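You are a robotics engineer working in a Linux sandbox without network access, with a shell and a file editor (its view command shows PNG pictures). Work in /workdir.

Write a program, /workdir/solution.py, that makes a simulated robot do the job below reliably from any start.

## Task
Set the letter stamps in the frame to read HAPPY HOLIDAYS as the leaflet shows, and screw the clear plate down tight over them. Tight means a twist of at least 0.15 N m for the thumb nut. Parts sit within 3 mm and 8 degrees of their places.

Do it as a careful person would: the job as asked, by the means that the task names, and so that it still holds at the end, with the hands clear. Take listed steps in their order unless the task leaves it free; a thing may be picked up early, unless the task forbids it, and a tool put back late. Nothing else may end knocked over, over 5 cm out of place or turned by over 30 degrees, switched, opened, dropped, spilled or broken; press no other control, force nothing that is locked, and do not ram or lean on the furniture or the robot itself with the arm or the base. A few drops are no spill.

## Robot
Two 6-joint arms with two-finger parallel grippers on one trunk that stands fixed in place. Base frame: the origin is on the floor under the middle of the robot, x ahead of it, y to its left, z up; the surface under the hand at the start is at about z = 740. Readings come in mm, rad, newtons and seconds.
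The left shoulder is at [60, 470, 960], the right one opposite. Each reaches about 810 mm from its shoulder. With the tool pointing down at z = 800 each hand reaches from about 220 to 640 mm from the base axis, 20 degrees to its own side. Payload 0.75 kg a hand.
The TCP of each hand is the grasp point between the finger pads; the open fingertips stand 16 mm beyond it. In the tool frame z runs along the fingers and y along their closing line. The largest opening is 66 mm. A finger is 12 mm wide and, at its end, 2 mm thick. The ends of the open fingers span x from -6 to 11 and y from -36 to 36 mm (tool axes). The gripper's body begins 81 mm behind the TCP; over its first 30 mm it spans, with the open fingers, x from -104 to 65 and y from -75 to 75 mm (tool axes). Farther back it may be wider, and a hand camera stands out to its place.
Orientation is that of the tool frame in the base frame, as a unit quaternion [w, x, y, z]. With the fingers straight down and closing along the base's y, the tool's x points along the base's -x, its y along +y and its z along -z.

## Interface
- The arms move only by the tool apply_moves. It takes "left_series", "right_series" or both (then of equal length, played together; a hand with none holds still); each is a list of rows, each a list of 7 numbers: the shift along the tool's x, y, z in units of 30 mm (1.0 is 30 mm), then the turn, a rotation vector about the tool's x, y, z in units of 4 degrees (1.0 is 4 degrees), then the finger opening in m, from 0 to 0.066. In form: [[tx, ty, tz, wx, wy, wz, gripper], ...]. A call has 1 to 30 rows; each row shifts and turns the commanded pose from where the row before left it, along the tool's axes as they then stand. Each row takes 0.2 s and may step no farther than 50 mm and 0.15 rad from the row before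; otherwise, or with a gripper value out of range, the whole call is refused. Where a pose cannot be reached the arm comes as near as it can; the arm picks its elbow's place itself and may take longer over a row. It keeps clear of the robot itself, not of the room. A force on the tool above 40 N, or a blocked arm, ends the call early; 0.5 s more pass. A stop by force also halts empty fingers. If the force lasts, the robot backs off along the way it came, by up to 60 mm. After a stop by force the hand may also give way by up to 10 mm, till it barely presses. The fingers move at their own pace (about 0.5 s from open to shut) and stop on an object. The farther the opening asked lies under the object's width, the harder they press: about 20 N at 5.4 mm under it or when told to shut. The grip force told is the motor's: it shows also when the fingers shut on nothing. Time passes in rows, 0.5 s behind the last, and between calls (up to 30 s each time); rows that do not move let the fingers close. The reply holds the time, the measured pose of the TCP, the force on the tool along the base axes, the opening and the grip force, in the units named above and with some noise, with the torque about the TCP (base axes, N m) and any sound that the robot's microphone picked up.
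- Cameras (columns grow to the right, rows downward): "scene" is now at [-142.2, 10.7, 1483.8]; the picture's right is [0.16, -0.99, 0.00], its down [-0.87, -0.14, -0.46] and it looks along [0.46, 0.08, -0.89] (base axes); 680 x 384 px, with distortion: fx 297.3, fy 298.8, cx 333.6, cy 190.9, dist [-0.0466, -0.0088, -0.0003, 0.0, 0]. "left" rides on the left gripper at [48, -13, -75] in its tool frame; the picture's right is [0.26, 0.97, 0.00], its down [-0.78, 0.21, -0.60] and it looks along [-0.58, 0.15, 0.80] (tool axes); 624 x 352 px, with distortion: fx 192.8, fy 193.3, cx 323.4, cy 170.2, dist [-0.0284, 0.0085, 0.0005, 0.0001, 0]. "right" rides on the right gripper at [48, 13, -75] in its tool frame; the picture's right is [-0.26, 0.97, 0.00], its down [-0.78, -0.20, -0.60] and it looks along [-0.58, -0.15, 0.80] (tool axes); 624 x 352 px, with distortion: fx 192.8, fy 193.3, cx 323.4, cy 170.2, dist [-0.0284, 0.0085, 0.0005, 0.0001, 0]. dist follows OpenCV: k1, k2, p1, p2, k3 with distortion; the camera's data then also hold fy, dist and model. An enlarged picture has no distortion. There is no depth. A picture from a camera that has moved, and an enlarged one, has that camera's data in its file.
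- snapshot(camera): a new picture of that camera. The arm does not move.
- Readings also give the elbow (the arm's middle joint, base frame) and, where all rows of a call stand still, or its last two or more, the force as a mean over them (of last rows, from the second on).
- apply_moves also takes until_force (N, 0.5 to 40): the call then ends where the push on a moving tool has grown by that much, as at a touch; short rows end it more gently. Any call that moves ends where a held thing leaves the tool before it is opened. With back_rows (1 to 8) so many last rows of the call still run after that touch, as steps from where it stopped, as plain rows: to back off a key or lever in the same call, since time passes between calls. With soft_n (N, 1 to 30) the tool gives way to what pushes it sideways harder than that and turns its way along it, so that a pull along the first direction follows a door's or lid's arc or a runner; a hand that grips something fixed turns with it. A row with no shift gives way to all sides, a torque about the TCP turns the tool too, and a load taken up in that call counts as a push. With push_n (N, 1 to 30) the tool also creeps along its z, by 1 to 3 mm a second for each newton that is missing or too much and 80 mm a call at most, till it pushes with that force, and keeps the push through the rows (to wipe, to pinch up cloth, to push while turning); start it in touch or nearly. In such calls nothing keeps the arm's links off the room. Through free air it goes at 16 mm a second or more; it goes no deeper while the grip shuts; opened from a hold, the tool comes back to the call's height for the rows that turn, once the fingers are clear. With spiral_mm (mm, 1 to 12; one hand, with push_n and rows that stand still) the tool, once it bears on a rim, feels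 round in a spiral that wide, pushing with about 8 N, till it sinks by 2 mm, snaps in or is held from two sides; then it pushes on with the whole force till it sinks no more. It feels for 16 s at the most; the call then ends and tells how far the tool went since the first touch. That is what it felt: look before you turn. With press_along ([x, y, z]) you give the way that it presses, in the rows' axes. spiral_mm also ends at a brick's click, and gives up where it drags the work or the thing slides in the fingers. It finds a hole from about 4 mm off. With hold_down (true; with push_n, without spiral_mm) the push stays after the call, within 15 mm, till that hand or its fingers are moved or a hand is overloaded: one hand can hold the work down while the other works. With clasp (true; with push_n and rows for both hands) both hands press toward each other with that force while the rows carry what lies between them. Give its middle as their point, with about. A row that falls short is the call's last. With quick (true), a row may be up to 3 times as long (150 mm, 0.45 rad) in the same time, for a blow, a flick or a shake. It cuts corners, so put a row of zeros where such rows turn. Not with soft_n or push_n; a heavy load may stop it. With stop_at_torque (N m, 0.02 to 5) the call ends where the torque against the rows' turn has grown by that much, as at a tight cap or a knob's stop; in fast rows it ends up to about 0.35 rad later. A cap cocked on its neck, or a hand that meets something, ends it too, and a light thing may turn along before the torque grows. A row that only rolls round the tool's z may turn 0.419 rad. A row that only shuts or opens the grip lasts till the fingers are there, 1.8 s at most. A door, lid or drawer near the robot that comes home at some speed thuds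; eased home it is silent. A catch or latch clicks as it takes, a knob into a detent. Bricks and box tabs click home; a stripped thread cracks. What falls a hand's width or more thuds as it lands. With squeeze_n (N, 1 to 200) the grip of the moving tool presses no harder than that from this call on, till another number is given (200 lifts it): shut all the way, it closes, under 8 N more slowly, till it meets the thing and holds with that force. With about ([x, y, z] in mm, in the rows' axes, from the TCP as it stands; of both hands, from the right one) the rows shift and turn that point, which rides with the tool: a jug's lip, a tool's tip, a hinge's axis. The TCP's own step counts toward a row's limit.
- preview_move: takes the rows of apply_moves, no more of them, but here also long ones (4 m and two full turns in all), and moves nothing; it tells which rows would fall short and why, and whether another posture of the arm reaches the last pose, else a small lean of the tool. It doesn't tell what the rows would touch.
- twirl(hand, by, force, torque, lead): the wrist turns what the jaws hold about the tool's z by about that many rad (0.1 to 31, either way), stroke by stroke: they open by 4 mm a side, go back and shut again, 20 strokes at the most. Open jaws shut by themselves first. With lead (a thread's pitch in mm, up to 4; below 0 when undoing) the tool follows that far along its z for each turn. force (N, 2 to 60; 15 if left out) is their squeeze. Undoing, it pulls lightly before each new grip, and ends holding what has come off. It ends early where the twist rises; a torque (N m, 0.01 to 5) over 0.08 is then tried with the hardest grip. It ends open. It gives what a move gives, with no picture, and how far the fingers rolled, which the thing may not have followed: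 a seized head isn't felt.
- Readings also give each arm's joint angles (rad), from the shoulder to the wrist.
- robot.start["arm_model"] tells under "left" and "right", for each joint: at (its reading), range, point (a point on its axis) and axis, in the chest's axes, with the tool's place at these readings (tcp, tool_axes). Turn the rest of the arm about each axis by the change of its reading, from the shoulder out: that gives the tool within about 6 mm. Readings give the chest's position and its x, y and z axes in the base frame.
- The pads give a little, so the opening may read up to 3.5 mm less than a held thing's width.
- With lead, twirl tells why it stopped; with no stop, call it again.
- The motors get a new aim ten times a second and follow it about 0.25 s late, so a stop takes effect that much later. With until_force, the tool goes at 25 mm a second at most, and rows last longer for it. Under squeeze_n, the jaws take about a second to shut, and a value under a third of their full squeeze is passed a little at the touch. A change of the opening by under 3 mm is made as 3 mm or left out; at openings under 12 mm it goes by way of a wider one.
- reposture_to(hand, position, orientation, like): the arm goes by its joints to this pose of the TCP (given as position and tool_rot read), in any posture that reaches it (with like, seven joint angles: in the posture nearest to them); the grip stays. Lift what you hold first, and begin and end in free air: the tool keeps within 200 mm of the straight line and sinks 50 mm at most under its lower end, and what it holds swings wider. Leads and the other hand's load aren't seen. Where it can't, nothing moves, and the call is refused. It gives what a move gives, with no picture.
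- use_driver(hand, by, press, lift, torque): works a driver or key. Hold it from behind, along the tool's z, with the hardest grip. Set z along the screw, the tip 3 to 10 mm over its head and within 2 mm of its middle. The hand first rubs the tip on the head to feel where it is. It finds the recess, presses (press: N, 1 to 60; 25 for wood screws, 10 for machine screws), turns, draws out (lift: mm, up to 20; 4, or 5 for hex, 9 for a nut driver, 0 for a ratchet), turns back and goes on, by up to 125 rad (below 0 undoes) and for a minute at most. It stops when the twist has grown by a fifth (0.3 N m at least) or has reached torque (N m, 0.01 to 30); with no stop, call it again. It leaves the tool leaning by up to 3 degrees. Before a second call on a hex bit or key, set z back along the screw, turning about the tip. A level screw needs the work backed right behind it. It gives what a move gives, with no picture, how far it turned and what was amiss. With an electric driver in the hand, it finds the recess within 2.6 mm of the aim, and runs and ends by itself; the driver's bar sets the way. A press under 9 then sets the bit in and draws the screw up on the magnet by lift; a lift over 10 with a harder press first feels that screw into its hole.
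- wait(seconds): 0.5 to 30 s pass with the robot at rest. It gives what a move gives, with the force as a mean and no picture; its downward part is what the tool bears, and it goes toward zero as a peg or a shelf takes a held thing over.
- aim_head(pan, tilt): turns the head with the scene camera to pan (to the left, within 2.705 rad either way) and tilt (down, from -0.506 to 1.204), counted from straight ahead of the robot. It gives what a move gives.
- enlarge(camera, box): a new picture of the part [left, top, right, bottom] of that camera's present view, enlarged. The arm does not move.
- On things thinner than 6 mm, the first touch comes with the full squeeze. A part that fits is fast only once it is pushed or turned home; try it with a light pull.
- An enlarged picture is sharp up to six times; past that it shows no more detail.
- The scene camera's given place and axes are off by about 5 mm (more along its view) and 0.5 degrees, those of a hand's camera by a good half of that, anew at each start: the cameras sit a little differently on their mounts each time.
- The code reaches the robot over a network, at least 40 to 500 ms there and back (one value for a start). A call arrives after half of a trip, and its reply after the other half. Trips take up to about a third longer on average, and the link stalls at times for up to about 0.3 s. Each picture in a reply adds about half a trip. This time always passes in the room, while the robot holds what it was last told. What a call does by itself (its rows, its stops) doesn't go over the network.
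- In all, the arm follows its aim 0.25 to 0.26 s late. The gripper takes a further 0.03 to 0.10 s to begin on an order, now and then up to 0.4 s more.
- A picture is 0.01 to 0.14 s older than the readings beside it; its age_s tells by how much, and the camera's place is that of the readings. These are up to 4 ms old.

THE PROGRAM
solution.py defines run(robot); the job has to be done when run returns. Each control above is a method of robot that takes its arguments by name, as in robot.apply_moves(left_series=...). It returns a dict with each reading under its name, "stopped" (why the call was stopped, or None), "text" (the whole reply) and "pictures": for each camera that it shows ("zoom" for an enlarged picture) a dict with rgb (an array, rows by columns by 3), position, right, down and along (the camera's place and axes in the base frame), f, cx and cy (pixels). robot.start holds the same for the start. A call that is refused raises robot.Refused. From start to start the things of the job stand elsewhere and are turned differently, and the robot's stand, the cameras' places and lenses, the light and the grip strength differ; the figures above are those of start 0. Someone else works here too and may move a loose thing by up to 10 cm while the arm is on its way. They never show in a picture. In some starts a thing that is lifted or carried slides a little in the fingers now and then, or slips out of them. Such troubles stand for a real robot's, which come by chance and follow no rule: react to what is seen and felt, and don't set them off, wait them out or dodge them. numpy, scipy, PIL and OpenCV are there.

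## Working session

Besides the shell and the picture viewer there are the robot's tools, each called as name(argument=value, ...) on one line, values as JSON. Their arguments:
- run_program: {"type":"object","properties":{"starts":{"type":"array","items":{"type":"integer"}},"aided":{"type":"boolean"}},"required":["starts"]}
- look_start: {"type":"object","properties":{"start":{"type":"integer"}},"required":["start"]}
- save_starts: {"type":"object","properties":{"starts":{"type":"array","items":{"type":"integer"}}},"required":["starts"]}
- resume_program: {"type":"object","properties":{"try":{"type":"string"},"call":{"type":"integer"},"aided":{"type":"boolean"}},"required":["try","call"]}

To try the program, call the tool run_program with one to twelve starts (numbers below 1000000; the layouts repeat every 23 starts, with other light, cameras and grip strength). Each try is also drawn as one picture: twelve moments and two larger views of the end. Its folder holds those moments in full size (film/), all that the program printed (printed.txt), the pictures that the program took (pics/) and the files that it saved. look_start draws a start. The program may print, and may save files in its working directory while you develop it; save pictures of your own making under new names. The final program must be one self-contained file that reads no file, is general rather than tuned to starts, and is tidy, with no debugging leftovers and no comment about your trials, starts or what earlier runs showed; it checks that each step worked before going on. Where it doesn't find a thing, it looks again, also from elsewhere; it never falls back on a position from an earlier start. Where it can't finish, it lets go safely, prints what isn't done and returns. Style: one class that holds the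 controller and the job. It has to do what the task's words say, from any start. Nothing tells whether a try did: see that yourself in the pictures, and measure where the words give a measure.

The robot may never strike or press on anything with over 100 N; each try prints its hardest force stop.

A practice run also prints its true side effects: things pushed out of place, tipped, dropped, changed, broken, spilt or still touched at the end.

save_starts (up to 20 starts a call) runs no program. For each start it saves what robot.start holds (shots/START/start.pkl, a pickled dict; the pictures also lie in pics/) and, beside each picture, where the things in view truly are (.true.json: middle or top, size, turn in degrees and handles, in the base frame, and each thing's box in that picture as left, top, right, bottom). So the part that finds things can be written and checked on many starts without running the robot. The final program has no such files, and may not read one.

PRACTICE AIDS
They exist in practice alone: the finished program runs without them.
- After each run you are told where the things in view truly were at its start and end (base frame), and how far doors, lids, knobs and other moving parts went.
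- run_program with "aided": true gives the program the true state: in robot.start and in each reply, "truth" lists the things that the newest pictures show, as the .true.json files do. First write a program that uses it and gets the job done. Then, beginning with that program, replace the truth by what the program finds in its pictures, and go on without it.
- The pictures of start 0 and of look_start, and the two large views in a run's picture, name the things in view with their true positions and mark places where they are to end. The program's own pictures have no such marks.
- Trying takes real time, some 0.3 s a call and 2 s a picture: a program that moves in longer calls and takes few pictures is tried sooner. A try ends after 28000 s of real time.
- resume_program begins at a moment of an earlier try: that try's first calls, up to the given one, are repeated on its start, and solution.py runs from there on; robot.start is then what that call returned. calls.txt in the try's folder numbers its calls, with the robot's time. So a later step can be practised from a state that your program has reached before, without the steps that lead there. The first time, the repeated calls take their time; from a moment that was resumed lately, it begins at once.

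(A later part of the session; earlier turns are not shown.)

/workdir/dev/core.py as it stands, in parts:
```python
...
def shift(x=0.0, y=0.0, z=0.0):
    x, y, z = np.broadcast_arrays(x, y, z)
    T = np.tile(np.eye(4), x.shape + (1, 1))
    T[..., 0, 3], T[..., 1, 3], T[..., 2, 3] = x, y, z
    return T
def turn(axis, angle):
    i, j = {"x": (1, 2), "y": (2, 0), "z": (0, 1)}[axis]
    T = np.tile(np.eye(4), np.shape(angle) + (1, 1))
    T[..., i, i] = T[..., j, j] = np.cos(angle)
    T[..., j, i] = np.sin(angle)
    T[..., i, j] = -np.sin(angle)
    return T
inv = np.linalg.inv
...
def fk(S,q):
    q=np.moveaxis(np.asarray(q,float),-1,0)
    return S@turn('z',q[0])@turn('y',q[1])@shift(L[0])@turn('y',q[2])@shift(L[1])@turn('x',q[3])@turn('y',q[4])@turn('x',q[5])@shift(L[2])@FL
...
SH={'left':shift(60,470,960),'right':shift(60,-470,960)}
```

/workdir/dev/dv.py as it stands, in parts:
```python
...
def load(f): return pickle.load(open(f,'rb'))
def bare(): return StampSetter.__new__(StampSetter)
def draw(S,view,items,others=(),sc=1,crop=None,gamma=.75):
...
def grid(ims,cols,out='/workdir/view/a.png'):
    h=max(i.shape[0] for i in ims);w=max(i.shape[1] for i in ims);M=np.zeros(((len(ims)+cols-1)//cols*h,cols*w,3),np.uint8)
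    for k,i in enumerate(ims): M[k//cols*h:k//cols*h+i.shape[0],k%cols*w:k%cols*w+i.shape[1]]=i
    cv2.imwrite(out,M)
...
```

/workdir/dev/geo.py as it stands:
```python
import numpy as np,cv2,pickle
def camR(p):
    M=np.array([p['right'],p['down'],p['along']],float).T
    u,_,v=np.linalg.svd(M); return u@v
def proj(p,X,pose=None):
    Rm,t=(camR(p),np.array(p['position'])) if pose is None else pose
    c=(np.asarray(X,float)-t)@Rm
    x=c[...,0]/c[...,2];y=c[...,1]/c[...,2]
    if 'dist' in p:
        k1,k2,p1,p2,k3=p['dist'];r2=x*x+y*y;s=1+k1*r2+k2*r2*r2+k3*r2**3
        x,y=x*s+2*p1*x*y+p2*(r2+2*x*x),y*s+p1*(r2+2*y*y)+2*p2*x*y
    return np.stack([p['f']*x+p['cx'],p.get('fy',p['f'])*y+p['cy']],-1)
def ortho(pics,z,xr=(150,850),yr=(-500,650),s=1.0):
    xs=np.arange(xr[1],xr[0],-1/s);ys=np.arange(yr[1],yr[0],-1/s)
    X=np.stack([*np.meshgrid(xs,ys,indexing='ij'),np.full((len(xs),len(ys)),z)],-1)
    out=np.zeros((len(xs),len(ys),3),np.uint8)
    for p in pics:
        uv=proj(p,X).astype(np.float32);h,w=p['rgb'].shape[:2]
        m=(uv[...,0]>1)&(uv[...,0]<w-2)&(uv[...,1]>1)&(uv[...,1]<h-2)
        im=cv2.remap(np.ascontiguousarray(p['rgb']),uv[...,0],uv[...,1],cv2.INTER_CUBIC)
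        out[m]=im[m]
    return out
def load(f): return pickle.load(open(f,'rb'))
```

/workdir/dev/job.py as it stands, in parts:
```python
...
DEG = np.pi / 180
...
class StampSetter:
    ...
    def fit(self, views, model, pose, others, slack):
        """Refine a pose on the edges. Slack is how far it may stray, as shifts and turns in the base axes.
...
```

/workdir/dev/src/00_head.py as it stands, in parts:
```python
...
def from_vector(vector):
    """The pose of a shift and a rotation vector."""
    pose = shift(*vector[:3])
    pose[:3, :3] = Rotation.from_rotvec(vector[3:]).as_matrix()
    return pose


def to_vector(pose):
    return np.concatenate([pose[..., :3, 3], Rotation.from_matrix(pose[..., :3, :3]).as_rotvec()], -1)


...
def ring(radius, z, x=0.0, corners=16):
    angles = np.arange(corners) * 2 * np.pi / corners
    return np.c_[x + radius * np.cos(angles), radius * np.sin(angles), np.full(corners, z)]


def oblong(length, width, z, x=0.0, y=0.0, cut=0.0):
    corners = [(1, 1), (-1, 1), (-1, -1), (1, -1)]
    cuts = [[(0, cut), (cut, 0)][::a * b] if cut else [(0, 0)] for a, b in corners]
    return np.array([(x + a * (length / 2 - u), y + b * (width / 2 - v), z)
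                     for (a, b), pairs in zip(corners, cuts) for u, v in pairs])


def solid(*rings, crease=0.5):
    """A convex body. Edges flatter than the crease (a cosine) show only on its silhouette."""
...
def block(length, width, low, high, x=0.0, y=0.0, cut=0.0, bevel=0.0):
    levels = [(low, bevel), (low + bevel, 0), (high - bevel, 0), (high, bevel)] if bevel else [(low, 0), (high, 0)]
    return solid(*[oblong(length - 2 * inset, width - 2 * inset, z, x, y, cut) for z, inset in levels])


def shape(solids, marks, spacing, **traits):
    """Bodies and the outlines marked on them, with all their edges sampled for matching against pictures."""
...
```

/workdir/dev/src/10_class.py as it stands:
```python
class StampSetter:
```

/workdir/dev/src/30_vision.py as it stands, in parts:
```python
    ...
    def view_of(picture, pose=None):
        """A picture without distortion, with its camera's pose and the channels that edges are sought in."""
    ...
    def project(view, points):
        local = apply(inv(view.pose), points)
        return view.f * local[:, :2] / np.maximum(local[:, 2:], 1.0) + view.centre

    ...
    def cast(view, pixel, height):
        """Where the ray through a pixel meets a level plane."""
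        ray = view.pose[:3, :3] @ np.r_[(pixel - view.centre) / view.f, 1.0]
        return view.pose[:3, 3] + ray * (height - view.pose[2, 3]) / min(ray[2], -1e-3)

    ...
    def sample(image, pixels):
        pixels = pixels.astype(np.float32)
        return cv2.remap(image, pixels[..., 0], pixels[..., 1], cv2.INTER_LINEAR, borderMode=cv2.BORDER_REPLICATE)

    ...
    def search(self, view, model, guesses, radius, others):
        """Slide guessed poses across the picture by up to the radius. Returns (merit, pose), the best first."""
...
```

View /workdir/view/a.png

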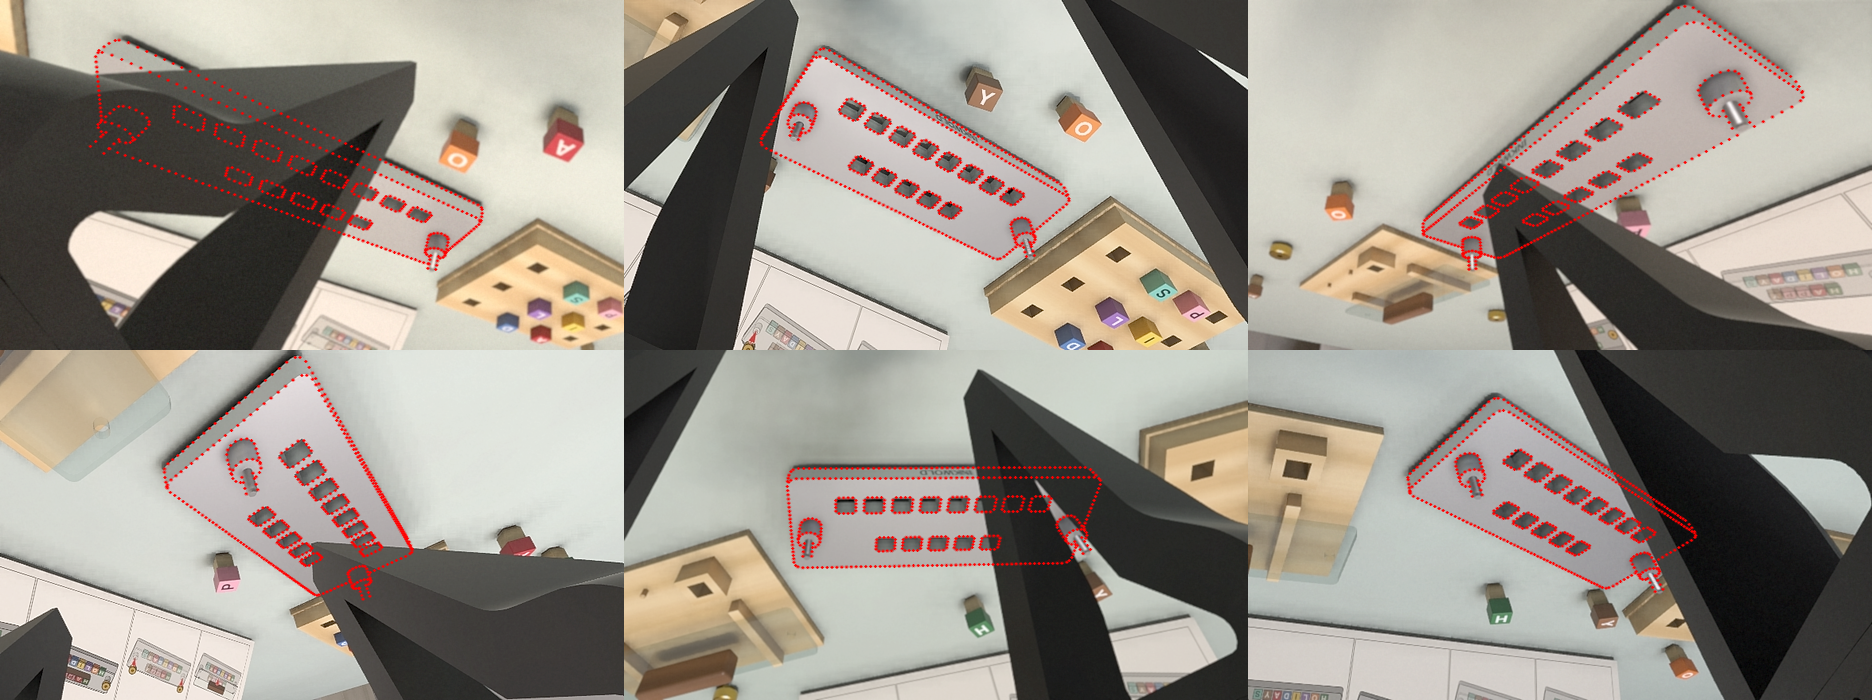

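```bash
cd /workdir; cat > dev/e2.py <<'E'
from dv import *
import core
D=load('/workdir/dev/e1.pkl')
def lever(q,h):
    S=core.SH[h];p=lambda q:(core.fk(S,q)@[-10,0,-110,1])[2]
    return np.array([(p(q+np.eye(6)[j]*1e-4)-p(q))/1e-4 for j in range(6)])
for s in D:
  for h in('left','right'):
    O=[o for o in D[s] if o['h']==h and o['sup']>.5];Q=np.array([o['q'] for o in O]);LV=np.array([lever(q,h) for q in Q]);rel=np.array([o['rel'] for o in O])
    DD=np.array([o['qc']-o['q'] for o in O])
    mount=np.array([inv(o['tool'])@o['cam'] for o in O]);sg=1 if h=='left' else -1
    m0=from_vector(to_vector(mount).mean(0));T0=O[0]['T0']
    def model(x,use):
        q=Q+x[:6]*.03
        if 's' in use: q=q-(LV-LV.mean(0))*x[15:21]*[0,1e-4,1e-4,2e-4,2e-4,2e-4]
        if 'b' in use: q=q-np.tanh(LV/8)*x[21:27]*.01*[0,0,0,1,1,1]
        if 'd' in use: q=q+DD*x[27:33]*.5
        if 'g' in use: q=q+(Q-Q.mean(0))*x[33:39]*.01
        m=m0@from_vector(x[6:12]*[3,3,3,.005,.005,.005]) if 'm' not in use else from_vector(x[6:12]*[3,3,3,.04,.04,.04])@m0
        F=T0@shift(x[12]*.5,x[13]*.5,x[39]*.5)@turn('z',x[14]*.005)
        return core.fk(core.SH[h],q)@m,F
    def res(x,use):
        C,F=model(x,use);e=to_vector(inv(F@inv(rel)@inv(m0))@C@inv(m0))
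        return np.r_[(e/[1.5,1.5,1.5,.005,.005,.005]).ravel(),x*.7]
    for use in('','m','ms','msb','msbd','msbg'):
        r=least_squares(res,np.zeros(40),args=(use,),loss='soft_l1');e=r.fun[:-40].reshape(-1,6)*[1.5,1.5,1.5,.286,.286,.286]
        x=r.x
        print(s,h,len(O),use.ljust(5),'rms',np.sqrt(np.median(e**2,0))*1.48,*(['off',x[:6]*.03/DEG,'mt',x[6:9]*3,x[9:12]*.04/DEG,'sag',x[16:21],'bl',x[24:27]*.01/DEG] if use=='msb' else []))
E
cd dev; timeout 500 python3 e2.py
```

```text
4 left 17       rms [1.24 1.29 0.95 0.22 0.32 0.26]
4 left 17 m     rms [1.24 1.28 0.96 0.21 0.35 0.26]
4 left 17 ms    rms [1.31 1.24 1.04 0.21 0.29 0.32]
4 left 17 msb   rms [1.3  1.29 1.03 0.21 0.27 0.33] off [ 0.79 -0.08  0.31 -1.99 -0.24  0.33] mt [-1.99 -2.32  0.13] [0.07 0.37 0.6 ] sag [-0.12  0.24 -0.35 -0.57  0.01] bl [-0.02  0.    0.03]
4 left 17 msbd  rms [1.18 1.28 0.73 0.16 0.29 0.15]
4 left 17 msbg  rms [1.09 1.06 1.02 0.23 0.26 0.27]
4 right 18       rms [0.45 0.65 0.53 0.14 0.13 0.14]
4 right 18 m     rms [0.45 0.68 0.52 0.14 0.13 0.14]
4 right 18 ms    rms [0.56 0.61 0.63 0.13 0.14 0.12]
4 right 18 msb   rms [0.49 0.59 0.62 0.14 0.13 0.13] off [-0.83 -0.38  0.72  2.29 -0.87 -0.93] mt [-2.24 -1.01  2.46] [-0.14 -0.26 -1.76] sag [-0.08  0.1  -0.33  0.07  0.01] bl [ 0.01 -0.09  0.03]
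4 right 18 msbd  rms [0.42 0.53 0.81 0.11 0.1  0.08]
4 right 18 msbg  rms [0.59 0.6  0.57 0.12 0.13 0.07]
7 left 13       rms [1.33 1.62 1.21 0.42 0.3  0.11]
7 left 13 m     rms [1.26 1.65 1.19 0.39 0.29 0.1 ]
7 left 13 ms    rms [1.1  2.38 1.18 0.33 0.2  0.18]
7 left 13 msb   rms [1.07 2.34 1.22 0.29 0.22 0.19] off [-0.86  0.86 -0.74  3.65  0.16 -0.92] mt [-2.66  1.85  5.43] [-0.25 -0.12 -1.73] sag [-0.06 -1.15 -0.87 -0.86  0.  ] bl [0.09 0.08 0.  ]
7 left 13 msbd  rms [0.89 1.97 0.97 0.36 0.17 0.16]
7 left 13 msbg  rms [0.94 2.21 0.89 0.28 0.18 0.12]
7 right 19       rms [0.87 0.72 0.86 0.18 0.23 0.16]
7 right 19 m     rms [0.84 0.64 0.87 0.18 0.22 0.16]
7 right 19 ms    rms [0.74 0.78 0.73 0.16 0.16 0.13]
7 right 19 msb   rms [0.81 0.73 0.71 0.17 0.2  0.13] off [ 0.57 -0.32  0.45 -1.17 -0.9   0.86] mt [ 1.   -1.78 -1.1 ] [-0.26 -0.35  1.61] sag [-0.12  0.5   0.14 -0.47 -0.  ] bl [ 0.13 -0.03 -0.01]
7 right 19 msbd  rms [0.54 0.61 0.7  0.07 0.12 0.12]
7 right 19 msbg  rms [0.83 0.77 0.67 0.17 0.18 0.15]
9 left 18       rms [1.13 0.62 0.93 0.12 0.32 0.18]
9 left 18 m     rms [1.13 0.62 0.92 0.12 0.32 0.18]
9 left 18 ms    rms [1.11 0.62 0.88 0.12 0.27 0.18]
9 left 18 msb   rms [1.04 0.6  0.87 0.13 0.26 0.18] off [ 0.03 -0.19  0.24 -1.3  -2.76 -0.31] mt [3.84 2.41 3.1 ] [-0.61 -0.15 -0.57] sag [-0.09 -0.12  0.09  0.   -0.03] bl [-0.06 -0.05 -0.12]
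9 left 18 msbd  rms [0.63 0.44 0.94 0.16 0.22 0.17]
9 left 18 msbg  rms [0.98 0.5  0.86 0.14 0.26 0.15]
9 right 13       rms [1.16 0.47 1.47 0.22 0.43 0.23]
9 right 13 m     rms [1.2  0.42 1.48 0.19 0.4  0.2 ]
9 right 13 ms    rms [1.3  0.32 1.31 0.21 0.27 0.19]
9 right 13 msb   rms [1.11 0.37 1.28 0.19 0.29 0.17] off [-1.36 -0.35  0.37  4.6  -0.26  0.59] mt [2.24 1.77 0.01] [ 0.38 -0.43  1.07] sag [-0.09  0.34 -0.13 -0.29 -0.01] bl [-0.02 -0.33 -0.03]
9 right 13 msbd  rms [0.87 0.57 1.13 0.2  0.22 0.07]
9 right 13 msbg  rms [1.   0.57 1.28 0.21 0.28 0.2 ]
```

```bash
cd /workdir
cat >> dev/dv.py <<'E'
def mosaic(s,f=1250):
    pics=[load(f'/workdir/runs/005_start{s}/t{i}.pkl')['pic'] for i in range(6)]
    lo=np.min([(-p['cx']*f/p['f'],-p['cy']*f/p['f']) for p in pics],0);hi=np.max([((680-p['cx'])*f/p['f'],(384-p['cy'])*f/p['f']) for p in pics],0)
    size=tuple((hi-lo).astype(int));out=np.zeros((size[1],size[0],3),np.uint8)
    for p in pics:
        k=f/p['f'];M=np.array([[k,0,-p['cx']*k-lo[0]],[0,k,-p['cy']*k-lo[1]]])
        cv2.warpAffine(np.ascontiguousarray(p['rgb']),M,size,out,cv2.INTER_LINEAR,cv2.BORDER_TRANSPARENT)
    return StampSetter.view_of(dict(pics[0],rgb=out,f=f,cx=-lo[0],cy=-lo[1]))
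E
cat > dev/o1.py <<'E'
from dv import *
S=bare();v=mosaic(4);print(v.size)
def ortho(v,z,c,w,h,k=3):
    ys,xs=np.meshgrid(c[1]+w/2-np.arange(w*k)/k,c[0]+h/2-np.arange(h*k)/k)
    im=S.sample(v.rgb,S.project(v,np.c_[xs.ravel(),ys.ravel(),np.full(xs.size,z)]).reshape(*xs.shape,2))[...,::-1].copy()
    for d in range(-200,201,20):
        cv2.line(im,(int((w/2+d)*k),0),(int((w/2+d)*k),12),(0,0,255));cv2.line(im,(0,int((h/2+d)*k)),(12,int((h/2+d)*k)),(0,0,255))
    return im
full=load('/workdir/runs/005_start4/full.pkl')['pic']['rgb'][...,::-1]
a=load('/workdir/runs/009_start7/E0.pkl')['pic']['rgb'][...,::-1];b=load('/workdir/runs/009_start7/E1.pkl')['pic']['rgb'][...,::-1]
top=np.hstack([ortho(v,765,(550,280),260,220),ortho(v,748,(550,-240),280,220)])
bot=np.zeros((384,top.shape[1],3),np.uint8);bot[:,:680]=full;bot[:350,680:680+624]=b[:350]
cv2.imwrite('/workdir/view/a.png',np.vstack([top,bot]))
E
cd dev; timeout 500 python3 o1.py
```

```text
[1885  802]
```

View /workdir/view/a.png

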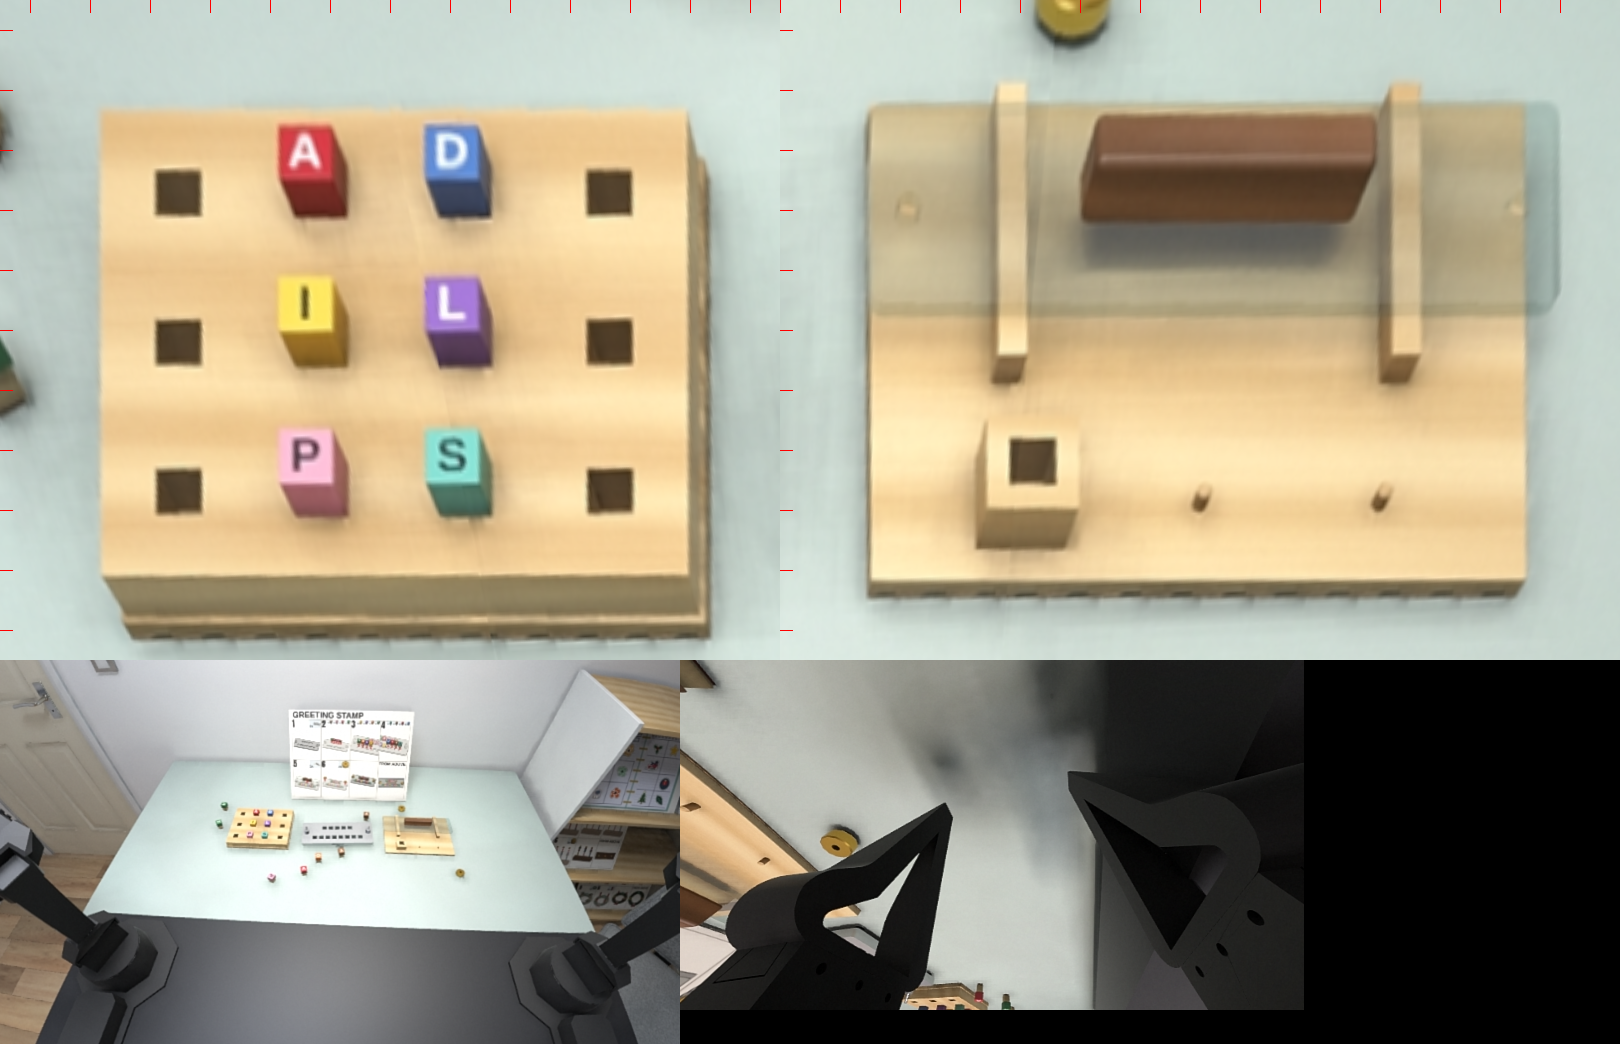

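```bash
cd /workdir; cat > dev/o2.py <<'E'
from dv import *
import geo
p=load('/workdir/runs/005_start4/full.pkl')['pic']
K=np.array([[p['f'],0,p['cx']],[0,p['fy'],p['cy']],[0,0,1]])
def ray(p,u):
    K=np.array([[p['f'],0,p['cx']],[0,p.get('fy',p['f']),p['cy']],[0,0,1]])
    x=cv2.undistortPoints(np.array([[u]],float),K,np.array(p.get('dist',np.zeros(5))))[0,0];return geo.camR(p)@np.r_[x,1]
def at(p,u,z): r=ray(p,u);return p['position']+r*(z-p['position'][2])/r[2]
a,b=at(p,(291,139),740),at(p,(407,141),740);print(a,b,norm(a-b))
for z in range(980,1080,20): c,d=at(p,(289,50),z),at(p,(414,52),z);print(z,c,d,norm(c-d))
print('table',at(p,(173,101),740),at(p,(518,111),740),at(p,(88,252),740),at(p,(590,272),740))
e=load('/workdir/runs/009_start7/E1.pkl')['pic'];print(e['position'],[at(e,u,740) for u in((415,300),(420,100))])
print([at(p,(340,262),z) for z in(740,800,830)])
E
cat > dev/dim.py <<'E'
from dv import *
S=bare()
def dimfit(make,d0,views,poses,slack=np.array([20,20,20,.1,.1,.1]),rounds=4,step=.3,others=()):
    d=np.array(d0,float)
    def ev(d):
        m=make(*d);R=[S.fit([v],m,T,others,slack) for v,T in zip(views,poses)];return np.mean([r[1] for r in R]),[r[0] for r in R]
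    best,poses=ev(d);best,poses=ev(d)
    for r in range(rounds):
        for i in range(len(d)):
            for sg in(1,-1):
                for _ in range(6):
                    e=d.copy();e[i]+=sg*step;b,P=ev(e)
                    if b>best: best,d,poses=b,e,P
                    else: break
        step*=.6;print(round(best,3),d)
    return d,poses
E
cat > dev/o3.py <<'E'
from dim import *
def nut(r,ch,low,rb,rh,ch2):
    return shape([solid(ring(r-ch2,low-9,corners=12),ring(r,low-9+ch2,corners=12),ring(r,5-ch,corners=12),ring(r-ch,5,corners=12),crease=.8),solid(ring(rb,-9,corners=12),ring(rb,low-9,corners=12))],[ring(rh,5,corners=12)],1.2,grain=.6,halo=1.)
V=[S.view_of(load(f'/workdir/runs/{f}.pkl')['pic']) for f in('009_start7/N0','009_start7/N1','006_start9/Rzz0','006_start9/Rzz1')]
d=[13,1,4,8,3.2,.3];m=nut(*d);P=[]
for v in V:
    l=np.log(v.rgb+8.);k=(l[...,:2].mean(2)-l[...,2])>.6;ys,xs=np.nonzero(k);c=S.cast(v,np.array([np.median(xs),np.median(ys)]),750)
    r=[x for z in(-8,0,8) for x in S.search(v,m,[shift(*S.cast(v,S.project(v,c)[0],750+z))@turn('z',a*DEG) for a in range(0,30,5)],8,[])[:2]]
    T,s=max((S.fit([v],m,T,[],np.array([20,20,20,.1,.1,.1])) for _,T in r),key=lambda x:x[1]);P.append(T);print(s,T[:3,3])
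d,P=dimfit(nut,d,V,P);m=nut(*d);ims=[draw(S,v,[(m,T)],sc=2,crop=460) for v,T in zip(V,P)]
def plate(l,w,b,th,hole,L,Wd,top):
    return shape([block(l,w,th-18,top-18,bevel=b)],[oblong(L,Wd,th-18,cut=3.5),ring(hole,th-18,100),ring(hole,th-18,-100)],3,grain=1.2,halo=1.)
V=[S.view_of(load(f'/workdir/runs/009_start7/{f}.pkl')['pic']) for f in('K0','K1','K2','K3','K4')]
d=[90,16,1.5,5,4,226,66,27];m=plate(*d);P=[]
for v in V:
    r=S.search(v,m,[shift(563,-192,778+z)@turn('z',a*DEG) for a in range(-102,-93,2) for z in(-6,0,6)],20,[])[:5]
    T,s=max((S.fit([v],m,T,[],np.array([20,20,20,.05,.05,.05])) for _,T in r),key=lambda x:x[1]);P.append(T);print(s,T[:3,3])
d,P=dimfit(plate,d,V,P,step=.6);m=plate(*d);grid(ims,4,'/tmp/1.png');grid([draw(S,v,[(m,T)]) for v,T in zip(V[:3],P)],3,'/tmp/2.png');grid([cv2.imread('/tmp/1.png'),cv2.imread('/tmp/2.png')],1)
E
cd dev; python3 o2.py; timeout 550 python3 o3.py
```

```text
[704.26 202.47 740.  ] [ 715.05 -224.3   740.  ] 426.910260920535
980 [895.25 210.49 980.  ] [ 905.01 -224.65  980.  ] 435.2522314422744
1000 [ 855.62  202.5  1000.  ] [ 865.01 -215.82 1000.  ] 418.4211320052182
1020 [ 816.    194.51 1020.  ] [ 825.01 -206.98 1020.  ] 401.5900325681619
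1040 [ 776.38  186.52 1040.  ] [ 785.01 -198.14 1040.  ] 384.7589331311057
1060 [ 736.75  178.53 1060.  ] [ 745.  -189.3 1060. ] 367.9278336940495
table [920.49 740.34 740.  ] [ 925.72 -707.57  740.  ] [214.28 720.81 740.  ] [ 222.66 -680.89  740.  ]
[ 220.1 -247.3  870.9] [array([163.29, 155.81, 740.  ]), array([ 167.66, -193.63,  740.  ])]
[array([227.58,   4.31, 740.  ]), array([199.29,   4.28, 800.  ]), array([185.15,   4.26, 830.  ])]
0.6669534615075651 [ 394.93 -173.77  752.06]
0.7245714662200217 [ 389.37 -179.69  745.21]
0.7406364567714638 [ 434.52 -190.7   746.47]
0.7210936591654176 [ 427.89 -179.17  747.43]
0.788 [13.6  1.   4.   8.   3.5  0.3]
0.797 [13.78  1.    4.    8.36  3.5   0.3 ]
0.797 [13.78  1.    4.    8.36  3.5   0.3 ]
0.804 [13.78  1.06  4.    8.3   3.5   0.3 ]
0.8270211261360731 [ 559.3  -191.35  773.56]
0.8174433091441425 [ 560.46 -191.94  772.97]
0.8126177098518627 [ 557.76 -192.17  776.4 ]
0.6262932573239377 [ 561.83 -188.49  774.56]
0.42838847463401253 [ 572.4  -198.74  773.96]
0.731 [ 88.2  15.4   1.5   5.    4.  226.   66.   27. ]
0.736 [ 88.56  15.4    1.5    5.     4.   226.36  66.    27.  ]
0.737 [ 88.56  15.4    1.5    5.     4.   226.14  66.    27.22]
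0.738 [ 88.56  15.4    1.5    5.13   4.   226.27  66.    27.22]
```

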